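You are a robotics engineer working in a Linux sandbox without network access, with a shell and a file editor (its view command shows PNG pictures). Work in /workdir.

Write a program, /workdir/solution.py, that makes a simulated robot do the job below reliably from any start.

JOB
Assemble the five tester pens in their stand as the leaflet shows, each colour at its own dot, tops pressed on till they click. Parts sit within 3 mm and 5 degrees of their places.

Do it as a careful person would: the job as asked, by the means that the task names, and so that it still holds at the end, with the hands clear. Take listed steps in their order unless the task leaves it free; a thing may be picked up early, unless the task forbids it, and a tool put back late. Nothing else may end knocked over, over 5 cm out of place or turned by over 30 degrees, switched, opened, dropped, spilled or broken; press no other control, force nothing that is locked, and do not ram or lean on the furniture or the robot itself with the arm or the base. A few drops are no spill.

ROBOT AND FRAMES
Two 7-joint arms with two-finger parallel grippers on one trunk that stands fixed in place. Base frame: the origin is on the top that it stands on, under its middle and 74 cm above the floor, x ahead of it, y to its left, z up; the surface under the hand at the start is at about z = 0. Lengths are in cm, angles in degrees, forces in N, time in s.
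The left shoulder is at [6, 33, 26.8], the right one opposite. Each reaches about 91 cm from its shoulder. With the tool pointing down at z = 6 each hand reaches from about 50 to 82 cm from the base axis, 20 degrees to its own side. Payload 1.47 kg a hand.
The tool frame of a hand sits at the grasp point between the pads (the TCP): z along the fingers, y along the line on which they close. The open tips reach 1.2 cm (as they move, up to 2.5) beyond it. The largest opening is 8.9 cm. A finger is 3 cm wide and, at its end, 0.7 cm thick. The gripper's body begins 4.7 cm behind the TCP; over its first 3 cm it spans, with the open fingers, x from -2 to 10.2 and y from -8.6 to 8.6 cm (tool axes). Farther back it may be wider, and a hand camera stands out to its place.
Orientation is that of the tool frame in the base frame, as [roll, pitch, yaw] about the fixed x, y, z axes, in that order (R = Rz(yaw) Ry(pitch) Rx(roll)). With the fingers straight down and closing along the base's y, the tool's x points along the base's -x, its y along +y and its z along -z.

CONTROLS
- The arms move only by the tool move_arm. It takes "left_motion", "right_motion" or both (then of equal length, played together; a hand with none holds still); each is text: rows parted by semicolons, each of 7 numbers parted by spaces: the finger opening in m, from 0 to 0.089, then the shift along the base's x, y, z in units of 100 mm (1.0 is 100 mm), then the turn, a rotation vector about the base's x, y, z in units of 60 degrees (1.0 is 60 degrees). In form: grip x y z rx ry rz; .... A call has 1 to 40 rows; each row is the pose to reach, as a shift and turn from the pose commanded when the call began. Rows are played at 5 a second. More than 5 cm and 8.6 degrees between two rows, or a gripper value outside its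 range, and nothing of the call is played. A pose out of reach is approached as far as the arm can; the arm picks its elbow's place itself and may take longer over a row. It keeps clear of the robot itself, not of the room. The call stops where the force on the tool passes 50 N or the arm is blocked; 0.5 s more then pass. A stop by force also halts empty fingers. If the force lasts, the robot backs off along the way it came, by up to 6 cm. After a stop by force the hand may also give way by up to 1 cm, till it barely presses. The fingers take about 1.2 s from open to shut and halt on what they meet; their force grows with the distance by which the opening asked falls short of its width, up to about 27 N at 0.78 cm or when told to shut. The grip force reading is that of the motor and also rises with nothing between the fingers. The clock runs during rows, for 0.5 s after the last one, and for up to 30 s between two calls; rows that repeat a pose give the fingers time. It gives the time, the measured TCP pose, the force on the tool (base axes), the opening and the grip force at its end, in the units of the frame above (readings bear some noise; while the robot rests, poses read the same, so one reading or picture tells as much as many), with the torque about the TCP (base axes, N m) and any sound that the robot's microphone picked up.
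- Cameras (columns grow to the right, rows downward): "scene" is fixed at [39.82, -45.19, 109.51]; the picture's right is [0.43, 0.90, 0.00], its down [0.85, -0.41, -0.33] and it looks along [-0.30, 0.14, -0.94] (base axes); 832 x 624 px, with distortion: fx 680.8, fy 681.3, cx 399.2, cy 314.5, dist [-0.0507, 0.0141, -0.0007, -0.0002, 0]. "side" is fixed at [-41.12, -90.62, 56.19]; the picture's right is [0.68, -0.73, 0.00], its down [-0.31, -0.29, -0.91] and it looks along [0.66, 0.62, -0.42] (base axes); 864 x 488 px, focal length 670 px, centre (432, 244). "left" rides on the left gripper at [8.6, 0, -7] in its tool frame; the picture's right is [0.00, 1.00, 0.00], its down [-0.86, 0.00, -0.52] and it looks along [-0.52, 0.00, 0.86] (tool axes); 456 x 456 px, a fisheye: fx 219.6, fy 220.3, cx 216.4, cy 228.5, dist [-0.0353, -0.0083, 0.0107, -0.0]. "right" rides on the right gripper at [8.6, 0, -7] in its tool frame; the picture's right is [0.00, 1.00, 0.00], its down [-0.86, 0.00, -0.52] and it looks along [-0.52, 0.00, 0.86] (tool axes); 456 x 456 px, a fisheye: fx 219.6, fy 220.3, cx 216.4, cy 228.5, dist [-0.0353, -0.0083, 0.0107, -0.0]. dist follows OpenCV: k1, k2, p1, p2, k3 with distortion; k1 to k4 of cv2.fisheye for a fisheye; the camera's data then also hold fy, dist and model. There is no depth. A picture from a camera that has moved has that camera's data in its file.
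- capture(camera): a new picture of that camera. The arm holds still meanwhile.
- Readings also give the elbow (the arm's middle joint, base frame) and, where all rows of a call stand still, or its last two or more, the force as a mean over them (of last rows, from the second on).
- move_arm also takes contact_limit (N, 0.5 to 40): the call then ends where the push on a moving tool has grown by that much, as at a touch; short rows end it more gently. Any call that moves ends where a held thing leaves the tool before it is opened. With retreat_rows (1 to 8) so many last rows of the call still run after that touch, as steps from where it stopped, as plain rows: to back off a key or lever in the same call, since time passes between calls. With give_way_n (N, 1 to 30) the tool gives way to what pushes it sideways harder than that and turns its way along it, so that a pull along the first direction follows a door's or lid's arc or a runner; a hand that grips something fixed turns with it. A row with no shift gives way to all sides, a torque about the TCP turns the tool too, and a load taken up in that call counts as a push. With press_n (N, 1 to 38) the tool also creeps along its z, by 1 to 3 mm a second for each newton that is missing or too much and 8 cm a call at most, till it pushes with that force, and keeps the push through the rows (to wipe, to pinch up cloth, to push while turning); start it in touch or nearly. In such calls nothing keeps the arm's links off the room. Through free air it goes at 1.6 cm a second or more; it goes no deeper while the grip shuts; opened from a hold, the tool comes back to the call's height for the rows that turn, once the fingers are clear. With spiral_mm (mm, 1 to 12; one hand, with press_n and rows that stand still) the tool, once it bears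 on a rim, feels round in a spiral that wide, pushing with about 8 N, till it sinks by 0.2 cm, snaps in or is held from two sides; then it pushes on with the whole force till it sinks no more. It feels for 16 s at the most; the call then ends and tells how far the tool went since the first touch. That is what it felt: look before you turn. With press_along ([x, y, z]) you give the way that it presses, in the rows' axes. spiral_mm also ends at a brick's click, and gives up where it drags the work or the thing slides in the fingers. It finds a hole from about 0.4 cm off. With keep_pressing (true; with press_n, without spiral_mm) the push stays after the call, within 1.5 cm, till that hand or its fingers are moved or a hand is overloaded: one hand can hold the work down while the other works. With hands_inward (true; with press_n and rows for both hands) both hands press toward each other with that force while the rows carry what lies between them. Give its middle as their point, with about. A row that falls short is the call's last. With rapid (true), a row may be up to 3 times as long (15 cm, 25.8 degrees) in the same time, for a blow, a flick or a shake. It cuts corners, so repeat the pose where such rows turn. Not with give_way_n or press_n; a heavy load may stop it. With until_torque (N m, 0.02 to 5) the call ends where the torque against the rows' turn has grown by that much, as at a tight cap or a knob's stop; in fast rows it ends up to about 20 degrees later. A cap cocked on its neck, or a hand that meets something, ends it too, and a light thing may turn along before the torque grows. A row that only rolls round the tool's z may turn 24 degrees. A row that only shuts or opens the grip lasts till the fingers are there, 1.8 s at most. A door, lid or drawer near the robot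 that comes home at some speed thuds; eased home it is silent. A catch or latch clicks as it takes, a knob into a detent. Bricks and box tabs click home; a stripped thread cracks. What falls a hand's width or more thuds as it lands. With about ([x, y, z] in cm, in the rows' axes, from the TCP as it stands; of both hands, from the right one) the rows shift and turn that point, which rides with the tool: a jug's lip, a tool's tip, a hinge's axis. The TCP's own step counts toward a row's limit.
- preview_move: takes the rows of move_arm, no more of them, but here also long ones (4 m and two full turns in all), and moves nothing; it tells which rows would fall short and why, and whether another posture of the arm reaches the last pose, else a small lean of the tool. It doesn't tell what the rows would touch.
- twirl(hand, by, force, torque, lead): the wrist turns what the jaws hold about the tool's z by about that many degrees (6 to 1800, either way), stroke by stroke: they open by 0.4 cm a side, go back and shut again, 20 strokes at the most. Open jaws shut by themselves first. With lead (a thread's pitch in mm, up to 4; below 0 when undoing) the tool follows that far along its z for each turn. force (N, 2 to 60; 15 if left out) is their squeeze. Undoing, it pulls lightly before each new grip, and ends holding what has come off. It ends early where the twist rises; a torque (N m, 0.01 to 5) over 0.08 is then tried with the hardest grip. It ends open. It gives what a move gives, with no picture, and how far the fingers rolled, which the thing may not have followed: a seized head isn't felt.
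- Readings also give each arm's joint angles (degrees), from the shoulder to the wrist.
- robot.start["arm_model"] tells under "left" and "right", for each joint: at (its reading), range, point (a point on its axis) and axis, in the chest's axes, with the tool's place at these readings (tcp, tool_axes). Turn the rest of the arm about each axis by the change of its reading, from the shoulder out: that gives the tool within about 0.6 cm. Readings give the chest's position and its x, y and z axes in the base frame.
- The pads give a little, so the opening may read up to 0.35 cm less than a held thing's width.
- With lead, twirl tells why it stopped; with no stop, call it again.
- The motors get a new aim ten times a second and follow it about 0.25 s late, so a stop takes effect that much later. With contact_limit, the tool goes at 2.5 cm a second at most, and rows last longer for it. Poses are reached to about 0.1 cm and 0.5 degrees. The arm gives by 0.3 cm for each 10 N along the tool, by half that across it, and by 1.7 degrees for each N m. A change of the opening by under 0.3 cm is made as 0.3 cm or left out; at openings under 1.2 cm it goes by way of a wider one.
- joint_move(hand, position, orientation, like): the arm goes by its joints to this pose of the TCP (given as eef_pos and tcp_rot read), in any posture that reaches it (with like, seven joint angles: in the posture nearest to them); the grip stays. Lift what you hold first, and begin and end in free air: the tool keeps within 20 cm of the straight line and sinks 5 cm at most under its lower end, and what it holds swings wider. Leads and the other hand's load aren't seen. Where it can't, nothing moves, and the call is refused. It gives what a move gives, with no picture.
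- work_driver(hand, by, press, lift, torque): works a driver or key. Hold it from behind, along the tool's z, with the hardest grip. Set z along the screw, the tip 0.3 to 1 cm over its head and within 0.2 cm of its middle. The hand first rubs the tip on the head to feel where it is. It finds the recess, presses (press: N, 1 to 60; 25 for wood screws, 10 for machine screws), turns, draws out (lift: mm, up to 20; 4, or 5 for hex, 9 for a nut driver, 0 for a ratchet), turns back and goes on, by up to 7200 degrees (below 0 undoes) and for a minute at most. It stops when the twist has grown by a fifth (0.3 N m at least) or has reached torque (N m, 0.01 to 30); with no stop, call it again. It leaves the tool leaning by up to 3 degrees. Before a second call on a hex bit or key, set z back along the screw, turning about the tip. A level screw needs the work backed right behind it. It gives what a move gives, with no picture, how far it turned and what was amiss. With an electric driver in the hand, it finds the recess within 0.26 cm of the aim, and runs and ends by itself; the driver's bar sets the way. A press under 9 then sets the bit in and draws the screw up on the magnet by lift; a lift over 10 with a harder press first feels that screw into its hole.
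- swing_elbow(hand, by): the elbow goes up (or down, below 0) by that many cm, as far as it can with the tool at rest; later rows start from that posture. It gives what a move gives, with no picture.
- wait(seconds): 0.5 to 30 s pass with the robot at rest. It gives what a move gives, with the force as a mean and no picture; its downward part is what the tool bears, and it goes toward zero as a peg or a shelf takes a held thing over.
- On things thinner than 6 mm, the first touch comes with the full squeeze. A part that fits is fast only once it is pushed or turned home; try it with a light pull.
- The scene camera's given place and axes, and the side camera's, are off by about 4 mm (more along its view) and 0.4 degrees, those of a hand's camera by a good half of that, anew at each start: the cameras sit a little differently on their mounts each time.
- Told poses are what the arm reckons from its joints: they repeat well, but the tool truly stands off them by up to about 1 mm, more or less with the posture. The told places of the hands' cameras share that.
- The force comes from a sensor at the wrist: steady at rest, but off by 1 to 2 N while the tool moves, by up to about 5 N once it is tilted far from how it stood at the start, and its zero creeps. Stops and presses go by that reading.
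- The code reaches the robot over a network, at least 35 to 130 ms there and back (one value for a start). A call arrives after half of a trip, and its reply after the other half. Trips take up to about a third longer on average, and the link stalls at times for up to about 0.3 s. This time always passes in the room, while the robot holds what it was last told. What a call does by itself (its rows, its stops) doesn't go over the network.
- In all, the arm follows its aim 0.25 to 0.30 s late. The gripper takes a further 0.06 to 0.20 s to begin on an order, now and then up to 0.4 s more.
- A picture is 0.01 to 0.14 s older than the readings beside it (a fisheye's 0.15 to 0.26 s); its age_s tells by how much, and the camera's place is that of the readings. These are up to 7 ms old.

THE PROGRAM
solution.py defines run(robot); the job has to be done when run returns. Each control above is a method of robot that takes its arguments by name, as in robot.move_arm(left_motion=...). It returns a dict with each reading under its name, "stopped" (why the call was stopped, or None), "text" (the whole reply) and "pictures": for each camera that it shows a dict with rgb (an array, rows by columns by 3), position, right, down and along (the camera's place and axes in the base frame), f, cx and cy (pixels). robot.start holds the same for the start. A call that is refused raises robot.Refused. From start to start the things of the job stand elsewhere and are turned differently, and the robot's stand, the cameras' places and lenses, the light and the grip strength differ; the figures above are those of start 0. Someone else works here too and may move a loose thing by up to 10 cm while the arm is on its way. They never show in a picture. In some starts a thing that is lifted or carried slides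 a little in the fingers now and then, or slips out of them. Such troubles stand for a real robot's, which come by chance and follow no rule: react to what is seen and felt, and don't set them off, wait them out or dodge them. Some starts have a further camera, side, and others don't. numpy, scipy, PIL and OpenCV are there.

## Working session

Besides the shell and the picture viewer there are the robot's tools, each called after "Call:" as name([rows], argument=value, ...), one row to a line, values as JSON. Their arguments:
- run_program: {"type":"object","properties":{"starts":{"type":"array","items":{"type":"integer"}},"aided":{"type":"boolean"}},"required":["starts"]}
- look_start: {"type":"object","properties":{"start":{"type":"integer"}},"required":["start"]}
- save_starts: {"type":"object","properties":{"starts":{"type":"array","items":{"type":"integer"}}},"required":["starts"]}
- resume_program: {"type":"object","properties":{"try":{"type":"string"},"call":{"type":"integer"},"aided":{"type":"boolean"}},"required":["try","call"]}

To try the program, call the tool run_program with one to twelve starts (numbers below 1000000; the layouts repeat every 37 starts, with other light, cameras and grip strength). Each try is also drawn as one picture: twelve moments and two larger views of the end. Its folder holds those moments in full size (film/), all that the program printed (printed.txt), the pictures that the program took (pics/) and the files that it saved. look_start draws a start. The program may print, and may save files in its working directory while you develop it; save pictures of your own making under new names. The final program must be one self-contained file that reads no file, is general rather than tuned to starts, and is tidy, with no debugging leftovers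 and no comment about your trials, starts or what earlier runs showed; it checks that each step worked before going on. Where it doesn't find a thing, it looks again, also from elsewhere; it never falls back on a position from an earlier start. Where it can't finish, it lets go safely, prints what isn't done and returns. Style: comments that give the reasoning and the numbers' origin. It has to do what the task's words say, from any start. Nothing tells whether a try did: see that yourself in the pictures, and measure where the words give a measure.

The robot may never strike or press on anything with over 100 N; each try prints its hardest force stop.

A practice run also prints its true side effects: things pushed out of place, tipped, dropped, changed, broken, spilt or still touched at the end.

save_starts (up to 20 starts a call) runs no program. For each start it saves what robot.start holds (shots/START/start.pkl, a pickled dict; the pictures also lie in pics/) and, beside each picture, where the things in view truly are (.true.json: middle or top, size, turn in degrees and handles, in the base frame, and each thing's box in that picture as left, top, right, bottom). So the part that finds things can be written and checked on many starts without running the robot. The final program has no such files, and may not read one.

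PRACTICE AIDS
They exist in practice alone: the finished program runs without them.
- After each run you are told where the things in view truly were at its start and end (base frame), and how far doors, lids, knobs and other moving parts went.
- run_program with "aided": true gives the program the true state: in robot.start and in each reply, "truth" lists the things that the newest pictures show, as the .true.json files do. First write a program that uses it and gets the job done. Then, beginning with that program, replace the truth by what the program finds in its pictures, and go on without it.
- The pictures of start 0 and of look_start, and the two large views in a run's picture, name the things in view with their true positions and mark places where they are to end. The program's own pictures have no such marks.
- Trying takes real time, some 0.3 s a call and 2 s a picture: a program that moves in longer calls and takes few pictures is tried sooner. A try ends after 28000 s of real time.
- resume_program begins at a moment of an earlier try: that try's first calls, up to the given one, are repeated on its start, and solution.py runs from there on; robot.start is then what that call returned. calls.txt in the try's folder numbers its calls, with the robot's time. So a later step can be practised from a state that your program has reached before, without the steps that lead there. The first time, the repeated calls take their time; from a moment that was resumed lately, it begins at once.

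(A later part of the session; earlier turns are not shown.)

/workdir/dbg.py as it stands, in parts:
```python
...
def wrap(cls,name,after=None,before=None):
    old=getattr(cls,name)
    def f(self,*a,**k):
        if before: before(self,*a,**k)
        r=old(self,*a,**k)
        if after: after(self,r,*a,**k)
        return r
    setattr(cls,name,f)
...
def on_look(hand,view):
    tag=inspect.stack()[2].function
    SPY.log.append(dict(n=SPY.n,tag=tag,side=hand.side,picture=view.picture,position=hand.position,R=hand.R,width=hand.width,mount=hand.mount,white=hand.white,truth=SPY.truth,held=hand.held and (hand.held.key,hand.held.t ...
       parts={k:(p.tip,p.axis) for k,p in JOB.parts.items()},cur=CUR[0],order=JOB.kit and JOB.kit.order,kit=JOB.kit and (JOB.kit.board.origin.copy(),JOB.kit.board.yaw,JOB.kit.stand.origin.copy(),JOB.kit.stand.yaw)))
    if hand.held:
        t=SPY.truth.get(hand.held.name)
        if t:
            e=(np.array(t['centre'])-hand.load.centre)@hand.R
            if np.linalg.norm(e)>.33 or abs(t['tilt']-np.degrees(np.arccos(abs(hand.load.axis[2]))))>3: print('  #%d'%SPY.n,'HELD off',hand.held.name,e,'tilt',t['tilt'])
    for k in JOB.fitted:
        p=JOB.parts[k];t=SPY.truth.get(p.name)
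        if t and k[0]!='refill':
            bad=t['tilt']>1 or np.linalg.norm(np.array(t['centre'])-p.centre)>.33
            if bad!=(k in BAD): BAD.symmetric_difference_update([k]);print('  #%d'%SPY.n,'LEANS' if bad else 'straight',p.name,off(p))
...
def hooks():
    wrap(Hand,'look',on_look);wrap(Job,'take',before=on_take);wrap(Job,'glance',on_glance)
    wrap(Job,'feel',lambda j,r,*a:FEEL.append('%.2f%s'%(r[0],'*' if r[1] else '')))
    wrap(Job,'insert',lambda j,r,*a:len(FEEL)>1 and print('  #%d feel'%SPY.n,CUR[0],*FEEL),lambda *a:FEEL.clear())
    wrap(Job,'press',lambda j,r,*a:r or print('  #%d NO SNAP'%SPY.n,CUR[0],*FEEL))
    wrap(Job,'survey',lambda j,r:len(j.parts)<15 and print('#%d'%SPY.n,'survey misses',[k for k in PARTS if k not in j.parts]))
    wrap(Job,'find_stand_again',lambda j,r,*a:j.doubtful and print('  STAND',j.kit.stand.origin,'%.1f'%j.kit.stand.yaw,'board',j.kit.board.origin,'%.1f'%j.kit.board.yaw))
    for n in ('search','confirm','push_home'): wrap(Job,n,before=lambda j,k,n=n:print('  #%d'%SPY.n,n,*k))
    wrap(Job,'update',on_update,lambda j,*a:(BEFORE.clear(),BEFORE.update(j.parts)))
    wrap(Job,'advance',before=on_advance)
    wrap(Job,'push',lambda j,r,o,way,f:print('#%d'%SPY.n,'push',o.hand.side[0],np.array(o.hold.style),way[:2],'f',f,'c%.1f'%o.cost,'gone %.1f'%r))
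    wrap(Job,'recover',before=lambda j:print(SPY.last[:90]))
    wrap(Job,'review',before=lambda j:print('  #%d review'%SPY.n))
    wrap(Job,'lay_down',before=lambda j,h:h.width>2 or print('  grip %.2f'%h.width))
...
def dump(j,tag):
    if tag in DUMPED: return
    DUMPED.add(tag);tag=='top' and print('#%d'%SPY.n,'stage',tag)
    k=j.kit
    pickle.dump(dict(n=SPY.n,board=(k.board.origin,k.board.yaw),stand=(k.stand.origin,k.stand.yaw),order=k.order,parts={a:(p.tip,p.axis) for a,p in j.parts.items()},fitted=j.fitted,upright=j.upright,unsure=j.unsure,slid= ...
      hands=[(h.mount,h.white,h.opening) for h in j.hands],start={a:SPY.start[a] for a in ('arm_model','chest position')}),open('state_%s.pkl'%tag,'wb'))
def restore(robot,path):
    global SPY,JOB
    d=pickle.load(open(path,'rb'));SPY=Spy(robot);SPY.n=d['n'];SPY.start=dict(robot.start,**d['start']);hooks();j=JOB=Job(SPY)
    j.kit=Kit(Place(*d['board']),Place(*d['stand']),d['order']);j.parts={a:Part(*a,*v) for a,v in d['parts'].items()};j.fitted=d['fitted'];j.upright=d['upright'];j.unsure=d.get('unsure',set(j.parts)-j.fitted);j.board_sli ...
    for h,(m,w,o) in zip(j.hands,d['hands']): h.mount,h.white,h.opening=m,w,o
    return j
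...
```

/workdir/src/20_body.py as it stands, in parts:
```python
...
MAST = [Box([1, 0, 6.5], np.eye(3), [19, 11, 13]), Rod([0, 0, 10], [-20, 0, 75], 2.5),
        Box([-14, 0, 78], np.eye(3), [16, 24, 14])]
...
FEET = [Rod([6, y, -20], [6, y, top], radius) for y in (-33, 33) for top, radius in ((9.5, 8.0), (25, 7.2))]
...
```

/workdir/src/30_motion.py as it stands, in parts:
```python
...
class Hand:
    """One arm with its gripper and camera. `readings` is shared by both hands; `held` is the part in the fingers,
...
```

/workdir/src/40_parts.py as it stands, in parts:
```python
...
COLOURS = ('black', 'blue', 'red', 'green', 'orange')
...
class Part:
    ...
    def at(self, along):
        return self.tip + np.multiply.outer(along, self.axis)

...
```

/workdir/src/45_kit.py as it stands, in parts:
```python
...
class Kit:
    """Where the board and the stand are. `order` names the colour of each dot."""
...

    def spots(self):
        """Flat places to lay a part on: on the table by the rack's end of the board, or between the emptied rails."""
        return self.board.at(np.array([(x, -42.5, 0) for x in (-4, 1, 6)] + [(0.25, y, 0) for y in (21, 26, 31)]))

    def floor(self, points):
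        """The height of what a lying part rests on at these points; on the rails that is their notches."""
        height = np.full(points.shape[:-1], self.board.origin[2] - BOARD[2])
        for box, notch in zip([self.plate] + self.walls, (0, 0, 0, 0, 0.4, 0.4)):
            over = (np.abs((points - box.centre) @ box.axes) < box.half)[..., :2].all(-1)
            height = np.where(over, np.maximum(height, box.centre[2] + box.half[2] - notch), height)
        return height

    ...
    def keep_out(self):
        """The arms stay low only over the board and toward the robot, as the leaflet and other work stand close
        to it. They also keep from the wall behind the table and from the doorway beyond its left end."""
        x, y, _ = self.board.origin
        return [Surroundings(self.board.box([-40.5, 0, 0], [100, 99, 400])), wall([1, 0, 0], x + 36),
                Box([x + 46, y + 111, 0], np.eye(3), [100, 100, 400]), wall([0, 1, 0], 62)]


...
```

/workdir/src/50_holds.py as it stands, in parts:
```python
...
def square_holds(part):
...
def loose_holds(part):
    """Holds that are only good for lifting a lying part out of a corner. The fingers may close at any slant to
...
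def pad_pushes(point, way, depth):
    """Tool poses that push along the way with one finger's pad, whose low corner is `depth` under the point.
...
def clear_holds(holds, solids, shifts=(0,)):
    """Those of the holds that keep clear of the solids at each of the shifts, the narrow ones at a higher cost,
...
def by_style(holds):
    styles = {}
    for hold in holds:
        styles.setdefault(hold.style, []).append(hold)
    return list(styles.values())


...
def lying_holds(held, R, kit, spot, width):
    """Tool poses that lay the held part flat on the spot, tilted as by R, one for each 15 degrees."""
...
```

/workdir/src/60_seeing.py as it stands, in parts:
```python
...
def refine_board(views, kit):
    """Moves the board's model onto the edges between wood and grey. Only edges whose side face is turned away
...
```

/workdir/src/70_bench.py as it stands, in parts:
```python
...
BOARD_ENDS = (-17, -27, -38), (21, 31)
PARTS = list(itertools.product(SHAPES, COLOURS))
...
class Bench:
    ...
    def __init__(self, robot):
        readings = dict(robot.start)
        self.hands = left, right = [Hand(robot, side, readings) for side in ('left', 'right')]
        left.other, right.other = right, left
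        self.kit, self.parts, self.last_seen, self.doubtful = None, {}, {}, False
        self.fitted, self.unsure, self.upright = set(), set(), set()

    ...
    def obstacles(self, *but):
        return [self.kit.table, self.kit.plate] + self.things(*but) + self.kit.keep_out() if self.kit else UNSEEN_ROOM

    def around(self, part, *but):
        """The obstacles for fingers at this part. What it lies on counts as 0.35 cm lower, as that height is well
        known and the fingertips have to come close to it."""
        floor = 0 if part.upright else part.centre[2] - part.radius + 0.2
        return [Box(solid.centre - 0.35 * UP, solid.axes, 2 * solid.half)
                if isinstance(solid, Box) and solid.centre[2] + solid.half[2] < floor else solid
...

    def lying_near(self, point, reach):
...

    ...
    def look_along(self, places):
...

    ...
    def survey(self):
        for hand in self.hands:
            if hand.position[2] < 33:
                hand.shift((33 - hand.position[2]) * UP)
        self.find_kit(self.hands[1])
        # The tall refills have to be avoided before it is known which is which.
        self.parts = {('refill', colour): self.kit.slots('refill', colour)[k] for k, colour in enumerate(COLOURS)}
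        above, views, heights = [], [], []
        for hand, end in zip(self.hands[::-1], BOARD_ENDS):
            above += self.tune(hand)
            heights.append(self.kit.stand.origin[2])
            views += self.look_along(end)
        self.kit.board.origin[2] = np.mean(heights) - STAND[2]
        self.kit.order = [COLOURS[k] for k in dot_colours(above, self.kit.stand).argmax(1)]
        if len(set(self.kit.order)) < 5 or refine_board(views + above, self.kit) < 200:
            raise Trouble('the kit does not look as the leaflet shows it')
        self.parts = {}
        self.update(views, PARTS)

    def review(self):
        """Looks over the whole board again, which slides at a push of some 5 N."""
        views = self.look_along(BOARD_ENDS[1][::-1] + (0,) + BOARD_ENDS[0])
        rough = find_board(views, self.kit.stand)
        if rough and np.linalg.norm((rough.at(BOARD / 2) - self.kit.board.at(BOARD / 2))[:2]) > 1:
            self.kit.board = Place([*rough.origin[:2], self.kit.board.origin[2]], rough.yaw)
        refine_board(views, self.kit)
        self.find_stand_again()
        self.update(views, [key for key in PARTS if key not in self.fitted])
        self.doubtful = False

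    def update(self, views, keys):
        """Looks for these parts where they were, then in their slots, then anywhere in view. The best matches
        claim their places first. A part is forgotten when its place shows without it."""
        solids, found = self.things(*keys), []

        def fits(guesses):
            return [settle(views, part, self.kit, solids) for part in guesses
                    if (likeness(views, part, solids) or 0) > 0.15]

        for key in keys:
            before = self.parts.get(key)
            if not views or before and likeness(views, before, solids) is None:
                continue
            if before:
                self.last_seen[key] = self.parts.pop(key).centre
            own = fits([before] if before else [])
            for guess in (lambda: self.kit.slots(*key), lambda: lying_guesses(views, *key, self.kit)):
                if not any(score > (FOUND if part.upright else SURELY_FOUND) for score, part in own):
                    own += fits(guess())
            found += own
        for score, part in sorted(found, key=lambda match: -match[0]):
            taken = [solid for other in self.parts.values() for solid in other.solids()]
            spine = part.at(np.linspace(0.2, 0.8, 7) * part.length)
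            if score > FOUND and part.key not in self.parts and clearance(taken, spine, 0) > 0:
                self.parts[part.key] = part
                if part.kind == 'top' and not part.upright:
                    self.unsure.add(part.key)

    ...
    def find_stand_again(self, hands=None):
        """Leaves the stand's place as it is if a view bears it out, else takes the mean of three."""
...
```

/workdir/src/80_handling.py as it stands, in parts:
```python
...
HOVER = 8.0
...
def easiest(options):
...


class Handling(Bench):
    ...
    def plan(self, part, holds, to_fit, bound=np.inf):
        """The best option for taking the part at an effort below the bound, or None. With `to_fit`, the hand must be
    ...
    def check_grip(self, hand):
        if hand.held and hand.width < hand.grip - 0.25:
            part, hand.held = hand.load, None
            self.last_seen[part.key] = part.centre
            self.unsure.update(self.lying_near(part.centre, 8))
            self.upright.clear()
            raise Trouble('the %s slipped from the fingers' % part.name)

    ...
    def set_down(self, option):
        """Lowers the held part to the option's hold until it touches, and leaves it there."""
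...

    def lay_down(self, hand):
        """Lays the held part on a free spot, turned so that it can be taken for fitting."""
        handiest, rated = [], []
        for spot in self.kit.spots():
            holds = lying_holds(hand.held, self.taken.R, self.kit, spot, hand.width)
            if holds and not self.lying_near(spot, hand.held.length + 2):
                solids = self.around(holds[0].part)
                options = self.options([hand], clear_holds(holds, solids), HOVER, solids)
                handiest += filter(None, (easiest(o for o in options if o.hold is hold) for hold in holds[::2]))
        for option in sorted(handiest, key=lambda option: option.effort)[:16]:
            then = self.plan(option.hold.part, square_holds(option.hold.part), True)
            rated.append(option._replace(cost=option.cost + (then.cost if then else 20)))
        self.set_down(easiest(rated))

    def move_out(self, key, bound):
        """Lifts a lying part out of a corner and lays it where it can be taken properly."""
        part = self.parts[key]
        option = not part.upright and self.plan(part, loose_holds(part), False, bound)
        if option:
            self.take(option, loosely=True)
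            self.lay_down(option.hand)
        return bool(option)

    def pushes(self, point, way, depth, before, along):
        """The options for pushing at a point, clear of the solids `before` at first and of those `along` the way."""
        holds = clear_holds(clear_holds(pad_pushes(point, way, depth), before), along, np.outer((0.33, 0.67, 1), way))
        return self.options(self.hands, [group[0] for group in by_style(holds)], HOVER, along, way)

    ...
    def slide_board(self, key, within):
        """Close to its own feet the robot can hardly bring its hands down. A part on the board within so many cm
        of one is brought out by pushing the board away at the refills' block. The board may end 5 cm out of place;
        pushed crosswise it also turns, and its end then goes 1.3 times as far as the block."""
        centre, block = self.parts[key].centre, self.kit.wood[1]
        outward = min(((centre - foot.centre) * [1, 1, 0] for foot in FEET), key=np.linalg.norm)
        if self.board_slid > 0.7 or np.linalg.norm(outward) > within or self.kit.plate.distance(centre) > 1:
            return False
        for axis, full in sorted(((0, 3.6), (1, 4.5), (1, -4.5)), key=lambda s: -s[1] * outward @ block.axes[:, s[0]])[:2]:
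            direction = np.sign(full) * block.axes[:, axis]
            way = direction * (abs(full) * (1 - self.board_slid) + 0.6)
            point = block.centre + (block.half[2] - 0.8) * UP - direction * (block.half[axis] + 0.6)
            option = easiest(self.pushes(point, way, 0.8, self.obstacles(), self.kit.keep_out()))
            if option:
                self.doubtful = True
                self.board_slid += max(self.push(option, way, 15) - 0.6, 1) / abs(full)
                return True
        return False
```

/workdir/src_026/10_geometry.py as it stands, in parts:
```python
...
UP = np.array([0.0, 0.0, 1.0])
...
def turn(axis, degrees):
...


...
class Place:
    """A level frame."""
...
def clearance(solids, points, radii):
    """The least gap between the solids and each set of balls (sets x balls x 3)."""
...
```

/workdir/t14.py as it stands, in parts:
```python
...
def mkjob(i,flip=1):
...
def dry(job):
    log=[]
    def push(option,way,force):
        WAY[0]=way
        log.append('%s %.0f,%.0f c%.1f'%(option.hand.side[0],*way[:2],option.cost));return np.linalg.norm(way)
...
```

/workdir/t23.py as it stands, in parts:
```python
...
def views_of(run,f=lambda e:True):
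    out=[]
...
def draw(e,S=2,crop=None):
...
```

```bash
cd /workdir; cat t23.py | head -30; grep -v "joints allow" runs/038_start12/printed.txt | cut -c1-150 | sed -n 23,40p; grep -n "#39[5-9]\|#4[0-3][0-9]" runs/038_start12/all.txt | sed 's/\["left joints allow[^"]*"\]//' | cut -c1-210 | sed -n 1,40p
```

```text
from t14 import *
def views_of(run,f=lambda e:True):
    out=[]
    for e in pickle.load(open('/workdir/runs/%s/log.pkl'%run,'rb')):
        if f(e):
            e['view']=View(e['picture'],gripper_outline(e['position'],e['R'],e['width']),e['mount'],e['white'])
            if e['kit']: e['K']=Kit(Place(*e['kit'][:2]),Place(*e['kit'][2:]),e['order'])
            out.append(e)
    return out
def draw(e,S=2,crop=None):
    v=e['view'];im=cv2.resize(np.ascontiguousarray(e['picture']['rgb'][...,::-1]),None,fx=S,fy=S,interpolation=cv2.INTER_CUBIC)
    for b in e['K'].wood+[e['K'].holder,e['K'].plate]:
        c=np.array([(1,1),(1,-1),(-1,-1),(-1,1),(1,1)])
        P=np.concatenate([b.centre+np.linspace(np.append(a,1)*b.half,np.append(d,1)*b.half,30)@b.axes.T for a,d in zip(c,c[1:])])
        for p in ((v.project(P[v.sees(P)])+.5)*S).astype(int): cv2.circle(im,p.tolist(),1,(255,0,255),-1)
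    for k,(t,a) in e['parts'].items():
        P=Part(*k,t,a);P=P.at(np.array([0,P.length]))
        if v.sees(P).any() and k[0]=='top':
            p=((v.project(P)+.5)*S).astype(int);cv2.line(im,p[0].tolist(),p[1].tolist(),(255,255,0),1);cv2.circle(im,p[1].tolist(),3,(255,255,0),1)
    cv2.putText(im,'%d %s'%(e['n'],e['tag']),(4,16),0,.6,(0,255,255))
    return im
if __name__=='__main__':
    ns=[int(a) for a in sys.argv[2:]]
    cv2.imwrite('v/a.png',np.hstack([draw(e) for e in views_of(sys.argv[1],lambda e:e['n'] in ns)]))
  #558 LEANS black top [ 1.66 -0.15 -0.02] tilt 0
  #558 LEANS blue barrel [ 1.76 -0.05 -0.02] tilt 0
  STAND [27.65 -9.57  5.92] 2.8 board [27.54 -9.63  0.91] 0.4
  #584 LOST top blue
  #584 LOST top red
  #584 WRONG top orange [-0.24 -0.02 -1.66] tilt 90
  #628 search top blue
  #632 straight green top [ 0.05 -0.07 -0.02] tilt 0
  #632 straight black barrel [ 0.16 -0.05 -0.02] tilt 0
  #632 straight red barrel [ 0.05 -0.06 -0.02] tilt 0
  #632 straight orange barrel [ 0.15 -0.07 -0.02] tilt 0
  #632 straight green barrel [ 0.05 -0.07 -0.02] tilt 0
  #632 straight black top [ 0.16 -0.05 -0.02] tilt 0
  #632 straight blue barrel [ 0.05  0.04 -0.02] tilt 0
  #635 WRONG top blue [ 0.18 -0.06 -4.26] tilt 90
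  #635 search top red
  #641 WRONG top red [ 0.12 -0.05 -4.26] tilt 90
  #644 WRONG top orange [-0.02 -0.06 -1.66] tilt 90
297:  #395 move l [26.47, 11.5, 3.45] F [0.8, -0.2, 0.5] w 4.4  set_opening let_go [58.1, -7.5, -12.8, 164.0, -3.9, 23.5, -133.9]
298:  #396 move l [26.39, 11.54, 11.5] F [0.9, -0.1, 0.3] w 4.4  let_go set_down [56.5, -24.4, -10.8, 160.5, -6.3, 43.8, -131.8]
299:  #397 join l [31.27, 15.82, 10.3] F [0.7, 0.0, 0.4] w 4.4 [] <genexpr> travel [48.2, -16.4, -24.3, 155.4, 13.7, 46.6, -119.5]
300:  #400 move l [31.22, 15.79, 10.31] F [0.9, -0.1, 0.4] w 4.4  set_opening visit [48.3, -16.5, -24.1, 155.4, 13.5, 46.6, -119.4]
301:  #401 join l [27.09, 11.28, 11.74] F [0.9, 0.1, 0.1] w 4.4 [] <genexpr> travel [61.4, -17.0, -19.1, 152.0, 0.1, 52.4, -146.9]
302:  #404 move l [27.09, 11.4, 5.71] F [0.7, 0.0, 0.5] w 4.4  reach lower [62.4, -6.9, -20.0, 155.4, 4.6, 39.6, -149.5]
303:  #405 move l [27.06, 11.34, 3.77] F [0.9, -0.2, 0.6] w 4.4  lower take [62.9, -2.8, -19.9, 155.8, 7.5, 35.4, -151.9]
304:  #406 move l [27.06, 11.34, 3.78] F [0.8, -0.1, 0.8] w 3.52  set_opening take [62.9, -2.8, -19.9, 155.8, 7.5, 35.4, -151.9]
305:  #407 move l [27.08, 11.29, 11.76] F [0.7, -0.1, 0.3] w 3.52  take f [60.3, -17.0, -17.9, 152.1, 0.2, 52.5, -145.2]
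306:  #408 join l [27.41, 11.35, 11.75] F [0.5, -0.1, 0.3] w 3.52 [] <genexpr> travel [60.1, -16.5, -18.2, 151.7, 0.3, 52.4, -145.7]
307:  #409 move l [27.41, 11.45, 8.77] F [0.7, 0.1, 0.5] w 3.52  reach set_down [60.7, -12.2, -19.3, 153.8, 2.4, 46.1, -148.8]
308:  #410 move l [27.44, 11.42, 3.78] F [0.7, 0.2, 1.0] w 3.52 ["left joints allow a turn about the tool's z of: [20.0, -330.0]", 'stopped in row 19 (left hand): the force on the tool changed by as much as was
309:  #411 move l [27.44, 11.42, 3.77] F [0.8, 0.2, 0.6] w 4.48  set_opening let_go [61.9, -2.4, -19.6, 155.4, 8.5, 35.6, -154.1]
310:  #412 move l [27.42, 11.41, 11.81] F [0.6, 0.0, 0.4] w 4.48  let_go set_down [59.2, -16.7, -17.7, 151.8, 1.0, 52.4, -147.2]
311:  #413 join l [31.28, 15.81, 10.29] F [0.7, -0.3, 0.0] w 4.48 [] <genexpr> travel [47.8, -16.4, -23.9, 155.4, 14.0, 46.4, -119.9]
312:  #416 move l [31.3, 15.79, 10.29] F [0.5, -0.2, 0.3] w 4.48  set_opening visit [47.9, -16.3, -23.8, 155.3, 14.0, 46.5, -119.9]
313:  #417 join l [27.14, 11.35, 11.74] F [0.5, 0.1, 0.4] w 4.48 [] <genexpr> travel [60.9, -17.2, -18.7, 152.2, 0.0, 52.2, -146.6]
314:  #420 move l [27.08, 11.37, 5.7] F [0.6, -0.1, 0.4] w 4.48  reach lower [62.2, -6.7, -19.8, 155.3, 4.9, 39.6, -151.1]
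315:  #421 move l [27.09, 11.33, 3.75] F [0.6, -0.1, 0.5] w 4.48  lower take [62.6, -2.6, -19.7, 155.7, 7.9, 35.5, -153.5]
316:  #422 move l [27.1, 11.32, 3.75] F [0.6, -0.1, 0.4] w 3.52  set_opening take [62.6, -2.6, -19.7, 155.6, 7.9, 35.5, -153.5]
317:  #423 move l [27.07, 11.37, 11.8] F [0.6, -0.1, 0.5] w 3.52  take f [60.0, -17.0, -17.8, 152.1, 0.5, 52.6, -146.7]
318:  #424 join l [27.1, 11.5, 11.74] F [0.7, -0.1, 0.4] w 3.52 [] <genexpr> travel [59.9, -17.2, -17.9, 152.2, 0.4, 52.6, -146.9]
319:  #425 move l [27.12, 11.43, 8.8] F [0.7, -0.1, 0.4] w 0.08 ["left joints allow a turn about the tool's z of: [30.0, -330.0]", 'stopped in row 3 (left hand): the held thing left the tool; the commanded pose
320:  #426 move l [27.1, 11.43, 16.8] F [0.7, -0.3, 0.3] w 0.0  recover f [58.8, -22.9, -16.1, 147.7, -0.6, 62.7, -145.1]
321:  #427 move l [27.1, 11.43, 16.79] F [0.6, -0.4, 0.3] w 3.28  set_opening visit [58.8, -22.9, -16.1, 147.7, -0.6, 62.7, -145.1]
322:  #428 join l [27.81, 5.53, 18.47] F [0.7, -0.2, 0.5] w 3.28 [] <genexpr> travel [53.5, -16.9, -2.8, 141.0, 1.1, 59.9, -89.3]
323:  #429 join l [26.53, -1.08, 19.59] F [0.6, -0.3, 0.4] w 3.28 [] <genexpr> travel [50.0, -11.8, 8.5, 134.9, 2.1, 56.6, -32.7]
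324:  #430 move l [26.49, -1.04, 16.55] F [0.6, -0.3, 0.7] w 3.28  reach lower [49.9, -9.2, 8.9, 137.8, 1.8, 51.3, -32.5]
325:  #431 move l [26.6, -1.06, 14.59] F [0.5, -0.2, 0.4] w 3.28  lower straighten [49.7, -7.2, 9.1, 139.3, 1.5, 47.8, -32.3]
326:  #432 move l [26.6, -1.06, 14.59] F [0.5, -0.2, 0.6] w 1.12  set_opening straighten [49.7, -7.2, 9.1, 139.3, 1.5, 47.8, -32.3]
327:  #433 move l [26.6, -1.06, 14.59] F [0.5, -0.2, 0.4] w 2.16  set_opening straighten [49.7, -7.2, 9.1, 139.3, 1.5, 47.8, -32.3]
328:  #434 move l [26.55, -1.0, 19.57] F [0.6, -0.3, 0.3] w 2.16  straighten <lambda> [49.5, -11.8, 9.0, 135.0, 2.2, 56.7, -32.9]
329:  #435 move l [26.55, -1.0, 19.56] F [0.6, -0.2, 0.4] w 3.28  set_opening visit [49.5, -11.8, 9.0, 134.9, 2.2, 56.7, -32.9]
330:  #436 join l [26.61, -1.09, 19.56] F [0.7, -0.3, 0.3] w 3.28 [] <genexpr> travel [56.9, -11.5, 1.8, 134.8, 0.7, 56.6, -121.8]
331:  #437 move l [26.46, -0.99, 16.57] F [0.7, -0.2, 0.6] w 3.28  reach lower [56.7, -9.3, 2.1, 137.9, 0.7, 51.4, -121.7]
332:  #438 move l [26.52, -1.08, 16.57] F [0.7, -0.1, 0.4] w 3.28  aim lower [56.7, -9.1, 2.1, 137.7, 0.7, 51.3, -121.7]
333:  #439 move l [26.58, -1.05, 14.6] F [0.4, -0.3, 0.3] w 3.28  lower straighten [56.6, -7.2, 2.1, 139.3, 0.7, 47.8, -121.7]
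```

```bash
cd /workdir; grep "#41[0-9]" runs/038_start7/all.txt | sed 's/"left joints allow[^"]*"//' | cut -c1-150; python3 - <<'P'
from t23 import *
E=views_of('038_start7',lambda e:419<e['n']<453)
print([(e['n'],e['side']) for e in E])
ims=[draw(e,1) for e in E][:8]
ims+=[0*ims[0]]*(8-len(ims))
cv2.imwrite('v/a.png',np.vstack([np.hstack(ims[:4]),np.hstack(ims[4:])]))
P
```

```text
  #410 join l [24.34, -34.91, 15.3] F [0.6, -0.7, -0.1] w 5.03 [] <genexpr> travel [92.7, 33.3, -22.1, 107.6, -22.3, -4.0, 2.7]
  #411 move l [24.18, -35.11, 9.25] F [0.6, -0.6, -0.1] w 5.03 [] reach lower [95.3, 42.1, -25.5, 106.6, -20.2, -11.0, 5.1]
  #412 move l [24.27, -34.88, 9.3] F [0.7, -0.7, 0.0] w 5.03 [] aim lower [95.2, 41.8, -25.6, 107.1, -20.3, -11.2, 5.0]
  #413 move l [24.31, -35.03, 9.3] F [0.5, -0.6, 0.0] w 5.03 [] aim lower [95.0, 42.0, -25.3, 106.7, -20.3, -11.0, 5.0]
  #414 move l [24.22, -34.99, 9.3] F [0.6, -0.7, 0.1] w 5.03 [] aim lower [95.2, 41.9, -25.5, 106.9, -20.2, -11.1, 5.0]
  #415 move l [24.27, -34.96, 7.23] F [0.7, -0.6, 0.0] w 5.03 [] lower push [95.7, 45.1, -26.2, 106.2, -19.2, -13.2, 5.5]
  #416 move l [28.04, -35.09, 7.3] F [-4.3, -0.7, -0.1] w 5.11 [] push f [85.8, 45.3, -19.6, 103.0, -23.1, -12.7, 3.0]
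  #417 move l [28.0, -35.05, 7.32] F [-2.0, -1.4, -0.4] w 5.07 [] push f [86.7, 45.3, -20.5, 103.2, -22.6, -12.9, 3.2]
  #418 move l [28.05, -35.12, 7.79] F [-1.8, -1.3, 0.9] w 5.07 [, 'stopped in row 1 (left hand): the force on the tool changed by as much as was asked
  #419 join l [31.66, -12.05, 14.43] F [0.5, -0.3, -0.1] w 5.03 [] <genexpr> travel [65.2, 6.4, -3.7, 129.7, -11.5, 28.4, 73.2]
[(422, 'left'), (425, 'left'), (429, 'left'), (434, 'left'), (437, 'left'), (440, 'left'), (445, 'left'), (448, 'left'), (452, 'left')]
```

View /workdir/v/a.png

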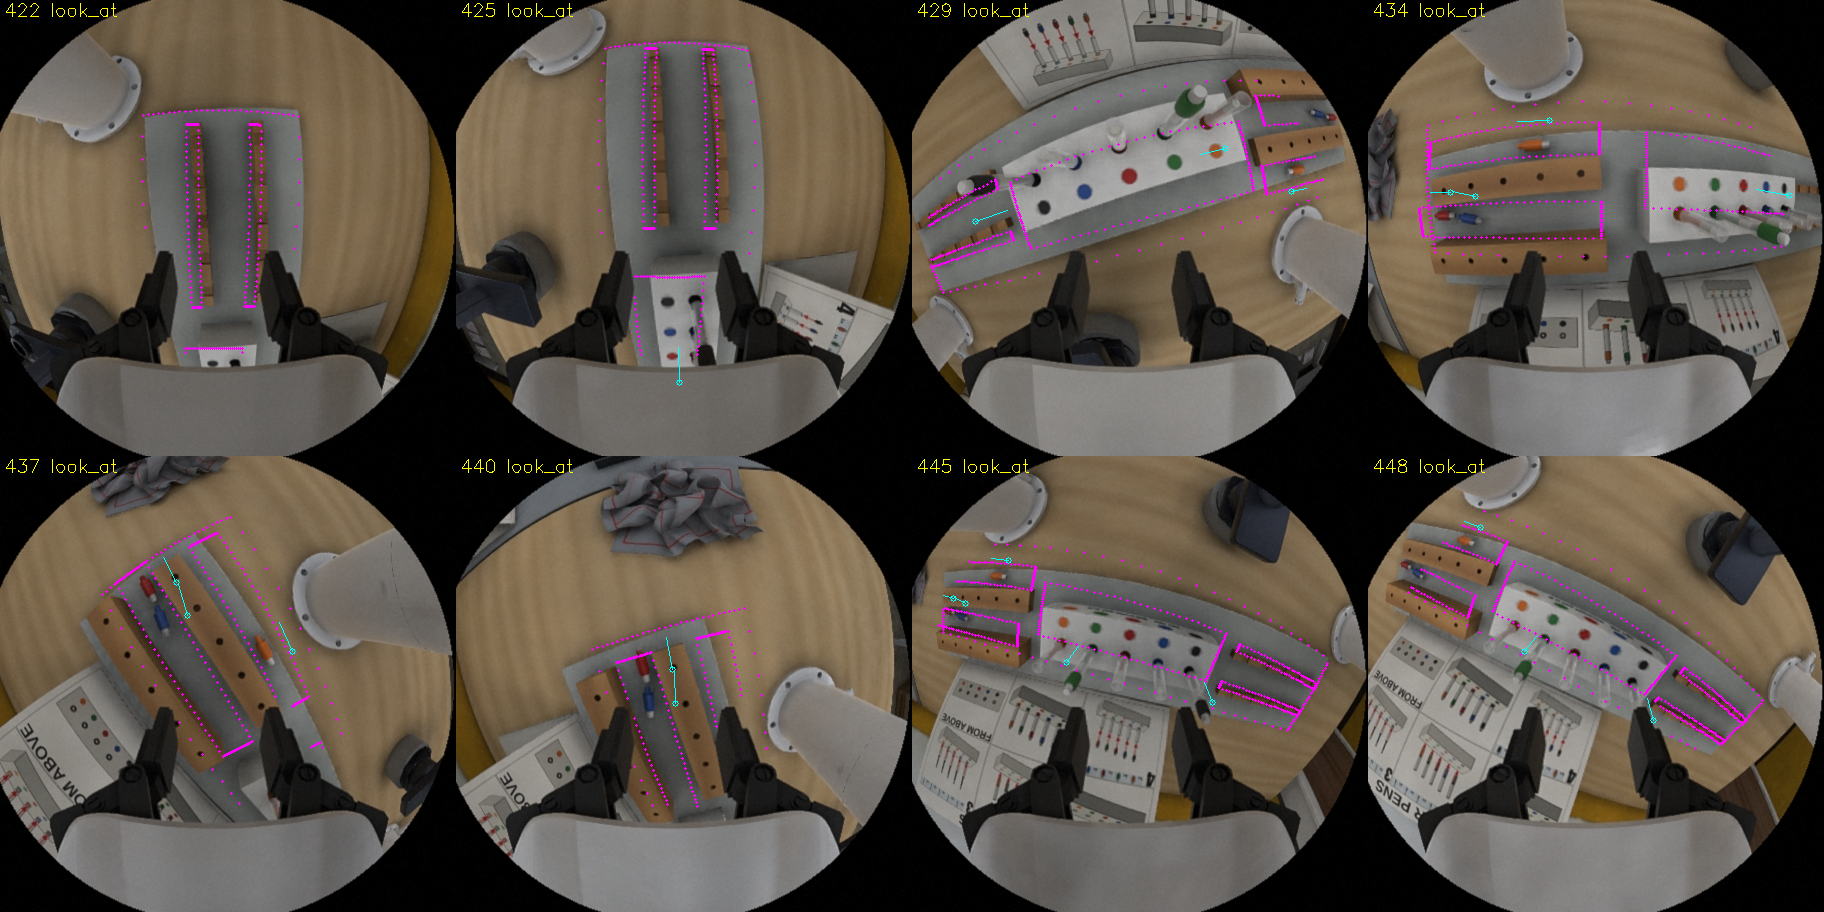

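```bash
cd /workdir; cat > ed.py <<'E'
def sub(f,a,b,n=1):
    s=open(f).read(); assert s.count(a)>=1,(f,a); open(f,'w').write(s.replace(a,b) if n==0 else s.replace(a,b,n))
def between(f,a,b,new):
    s=open(f).read(); i=s.index(a); j=s.index(b,i) if b else len(s); open(f,'w').write(s[:i]+new+s[j:])
E
python3 - <<'P'
from ed import *
f='src/70_bench.py'
between(f,'    def review(','    def update(','''    def review(self):
        """Looks over the whole board again. It slides at a push of some 5 N, and takes the stand along."""
        self.find_stand_again()
        views = self.look_along(BOARD_ENDS[1][::-1] + (0,) + BOARD_ENDS[0])
        board, before = self.kit.board, self.stand_on_board
        swing = self.kit.stand.yaw - before.yaw
        origin = self.kit.stand.origin + turn(UP, swing) @ (board.origin - before.origin)
        kits = [Kit(guess, self.kit.stand, self.kit.order) for guess in (board, Place(origin, board.yaw + swing))]
        self.kit = max(kits, key=lambda kit: refine_board(views, kit))
        self.update(views, [key for key in PARTS if key not in self.fitted])
        self.stand_on_board, self.doubtful = self.kit.stand, False

''')
sub(f,'''        self.parts = {}
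        self.update(views, PARTS)''','''        self.parts, self.stand_on_board = {}, self.kit.stand
        self.update(views, PARTS)''')
sub(f,'''        self.kit, self.parts, self.last_seen, self.doubtful = None, {}, {}, False
''','''        self.kit, self.stand_on_board, self.parts, self.last_seen, self.doubtful = None, None, {}, {}, False
''')
f='src/80_handling.py'
sub(f,'''            self.upright.clear()
''','')
between(f,'    def lay_down(','    def move_out(','''    def lay_down(self, hand):
        """Lays the held part on a free spot, turned so that it can be taken for fitting. It may end a little off,
        so spots away from walls are better."""
        handiest, best = [], None
        for spot in self.kit.spots():
            holds = lying_holds(hand.held, self.taken.R, self.kit, spot, hand.width)
            if holds and not self.lying_near(spot, hand.held.length + 2):
                solids = self.around(holds[0].part)
                narrow = max(0, 5 - clearance(self.kit.walls, (spot + UP)[None], 0))
                options = [option._replace(cost=option.cost + narrow)
                           for option in self.options([hand], clear_holds(holds, solids), HOVER, solids)]
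                handiest += filter(None, (easiest(o for o in options if o.hold is hold) for hold in holds))
        for option in sorted(handiest, key=lambda option: option.effort)[:60]:
            # Taking and fitting a part cost 3 at the least.
            if best and option.effort + 3 > best.effort:
                break
            then = self.plan(option.hold.part, square_holds(option.hold.part), True)
            best = easiest(filter(None, (best, option._replace(cost=option.cost + (then.cost if then else 20)))))
        self.set_down(best)

''')
between(f,'    def pushes(','    def push(','''    def pushes(self, point, way, depth, solids, staying):
        """The options for pushing at a point: clear of all solids at first, and of those `staying` along the way."""
        holds = clear_holds(clear_holds(pad_pushes(point, way, depth), solids), staying, np.outer((0.33, 0.67, 1), way))
        return self.options(self.hands, [group[0] for group in by_style(holds)], HOVER, solids, way)

''')
sub(f,'self.obstacles(), self.kit.keep_out()))','self.obstacles(), staying))')
sub(f,'''        for axis, full in sorted(''','''        staying = [self.kit.holder] + self.kit.keep_out() + [s for key in self.fitted for s in self.parts[key].solids()]
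        for axis, full in sorted(''')
between('src/45_kit.py','    def spots(','    def floor(','''    def spots(self):
        """Flat places to lay a part on: on the table at the board's ends and on the robot's side, and between the
        emptied rails."""
        spots = self.board.at(np.array([(x, y, 0) for x in (-3, 5) for y in (-42.5, 42.5)]
                                       + [(-13.5, y, 0) for y in range(-32, 33, 16)] + [(0.25, 22, 0), (0.25, 30, 0)]))
        return spots[clearance(FEET + MAST, spots[:, None], 0) > 8]

''')
s=open('dbg.py').read()
s=s.replace("slid=j.board_slid,","slid=j.board_slid,sob=(j.stand_on_board.origin,j.stand_on_board.yaw),").replace("j.board_slid=d.get('slid',0);","j.board_slid=d.get('slid',0);j.stand_on_board=Place(*d.get('sob',d['stand']));")
s=s.replace("    wrap(Job,'review',before=lambda j:print('  #%d review'%SPY.n))","    wrap(Job,'review',lambda j,r:print('  #%d review'%SPY.n,'stand',j.kit.stand.origin,'%.1f'%j.kit.stand.yaw,'board',j.kit.board.origin,'%.1f'%j.kit.board.yaw))")
s=s.replace("    wrap(Job,'find_stand_again',","    #wrap(Job,'find_stand_again',")
s=s.replace("        if t and k[0]!='refill':","        if t and k[0]=='top' and not JOB.doubtful:")
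open('dbg.py','w').write(s)
P
cat > t30.py <<'E'
from t14 import *
# lay-down planning
for i in [int(a) for a in sys.argv[2:]] or range(int(sys.argv[1]),37,2):
    job=mkjob(i);out=[]
    for c in COLOURS:
        p=job.parts['top',c]
        r=not p.upright and job.plan(p,loose_holds(p),False)
        if not r: continue
        hand=r.hand;hand.held=r.hold.held;job.taken=r.hold;del job.parts[p.key]
        for h in job.hands: h.readings[h.side+'_joint angles']=Hand.REST.copy()
        hand.readings[hand.side+'_joint angles']=r.q;hand.readings[hand.side+'_width']=r.hold.width
        got=[];job.set_down=got.append;t=time.time();job.lay_down(hand);o=got[0]
        s=(o.hold.part.centre-job.kit.board.origin)[:2] if o else None
        out.append('%s%s(%.0f,%.0f)%.0f %.0fs'%(c[:3],'<' if hand.side=='left' else '',*s,o.effort,time.time()-t) if o else c+' NONE');hand.held=None
    print(i,*out,flush=True)
E
export OMP_NUM_THREADS=1 OPENBLAS_NUM_THREADS=1; (timeout 550 python3 t30.py 0 > a.txt 2>&1 &  timeout 550 python3 t30.py 1 > b.txt 2>&1; wait); sort -n a.txt b.txt
```

```text
0 blu(-3,-42)4 3s red(-3,-42)4 1s
1 blu(-3,-42)4 2s red(-3,-42)3 1s
2 blu<(5,42)6 2s red<(5,42)6 0s
3 bla(-14,32)3 1s blu(-14,32)3 2s red(-3,-42)2 1s gre<(-14,0)4 1s
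4 blu<(-14,-16)5 1s red<(-3,-42)4 1s gre<(-14,-16)3 1s
5 bla(-3,-42)3 1s blu(-3,-42)4 1s red(-3,-42)3 2s gre(-3,-42)4 1s ora(-3,-42)4 1s
6 bla(-14,16)3 1s blu(-14,16)4 1s red(5,-42)4 1s
7
8 bla<(5,42)10 0s red(5,-42)4 0s
9 blu(5,-42)5 0s red(-3,-42)3 1s ora(5,-42)4 1s
10 blu<(5,42)7 2s red<(5,42)6 1s
11 bla(-3,-42)3 1s blu(-3,-42)3 2s red(-3,-42)4 1s
12 bla(-3,-42)3 1s ora<(-3,42)5 1s
13 bla(-14,16)4 1s blu<(-3,-42)3 1s red<(-14,-16)4 1s ora<(5,42)4 1s
14 bla(-14,16)4 1s
15 bla(-3,-42)3 1s blu(-3,-42)3 1s red(-3,42)4 1s gre<(5,42)6 1s
16 red<(5,42)6 1s
17 blu(5,-42)5 1s red(-3,-42)4 1s
18 bla(5,-42)4 1s blu(5,-42)5 1s red(-3,-42)3 2s
19 blu(5,42)8 1s red(-3,-42)5 1s
20
21 red(-3,-42)4 0s gre<(5,42)9 1s
22 bla<(-14,-16)5 1s blu<(-14,-16)5 2s red<(-3,-42)4 1s
23 bla<(5,42)6 1s blu<(5,42)6 2s red<(5,42)6 1s
24 bla<(5,42)6 1s
25 red(-3,-42)3 1s ora(-3,-42)4 0s
26 red(-3,-42)3 1s ora(-3,-42)3 1s
27 bla(-3,42)4 1s red(-3,-42)3 1s
28
29 bla(-14,16)4 1s red<(-14,-16)4 1s ora<(-14,-16)4 1s
30 red(-3,-42)3 2s ora(-3,-42)4 1s
31 blu<(5,42)7 2s red<(5,42)8 2s
32
33 red(-3,-42)3 1s
34 blu(-3,-42)4 1s red(-3,-42)5 3s
35 bla(5,-42)6 1s red(5,-42)12 1s ora<(5,42)7 1s
36 bla(-3,42)4 1s blu(-3,42)5 1s red(-3,-42)4 1s ora(-3,-42)4 1s
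```

```bash
cd /workdir && ls && wc -l src/*.py && cat build.sh res.sh
```

```text
a.txt
aid.py
b.txt
build.sh
cal.pkl
data.py
dbg.py
dir.pkl
ed.py
exp.py
exp_collect.py
fix.pkl
job0.py
k0.py
kin0.py
lib0.py
off.py
pics
res.sh
runs
saved.py
shots
solution.py
src
src_026
start0
t1.py
t10.py
t11.py
t12.py
t13.py
t14.py
t15.py
t16.py
t17.py
t18.py
t19.py
t2.py
t20.py
t21.py
t22.py
t23.py
t24.py
t25.py
t26.py
t27.py
t28.py
t29.py
t3.py
t30.py
t4.py
t5.py
t6.py
t7.py
t8.py
t9.py
truth.py
tw.py
v
   10 src/00_head.py
  102 src/10_geometry.py
  130 src/20_body.py
  193 src/30_motion.py
   49 src/40_parts.py
   97 src/45_kit.py
  167 src/50_holds.py
  362 src/60_seeing.py
  229 src/70_bench.py
  226 src/80_handling.py
  198 src/85_job.py
    9 src/90_run.py
 1772 total
#!/bin/bash
# usage: build.sh [extra files...]
cd /workdir
python3 - "$@" <<'P'
import glob,sys
parts=[open(f).read().strip('\n') for f in sorted(glob.glob('src/*.py'))+sys.argv[1:]]
open('solution.py','w').write('\n\n\n'.join(parts)+'\n')
P
#!/bin/bash
# res.sh run tag : build a program that resumes from a dumped state
cat > exp.py <<P
def run(robot):
    j=restore(robot,'/workdir/runs/$1/state_$2.pkl')
    def f():
        while j.pending(): j.advance(j.pending())
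    finish(f)
P
./build.sh dbg.py exp.py
python3 -c "import pickle;print(pickle.load(open('/workdir/runs/$1/state_$2.pkl','rb'))['n'])"
```

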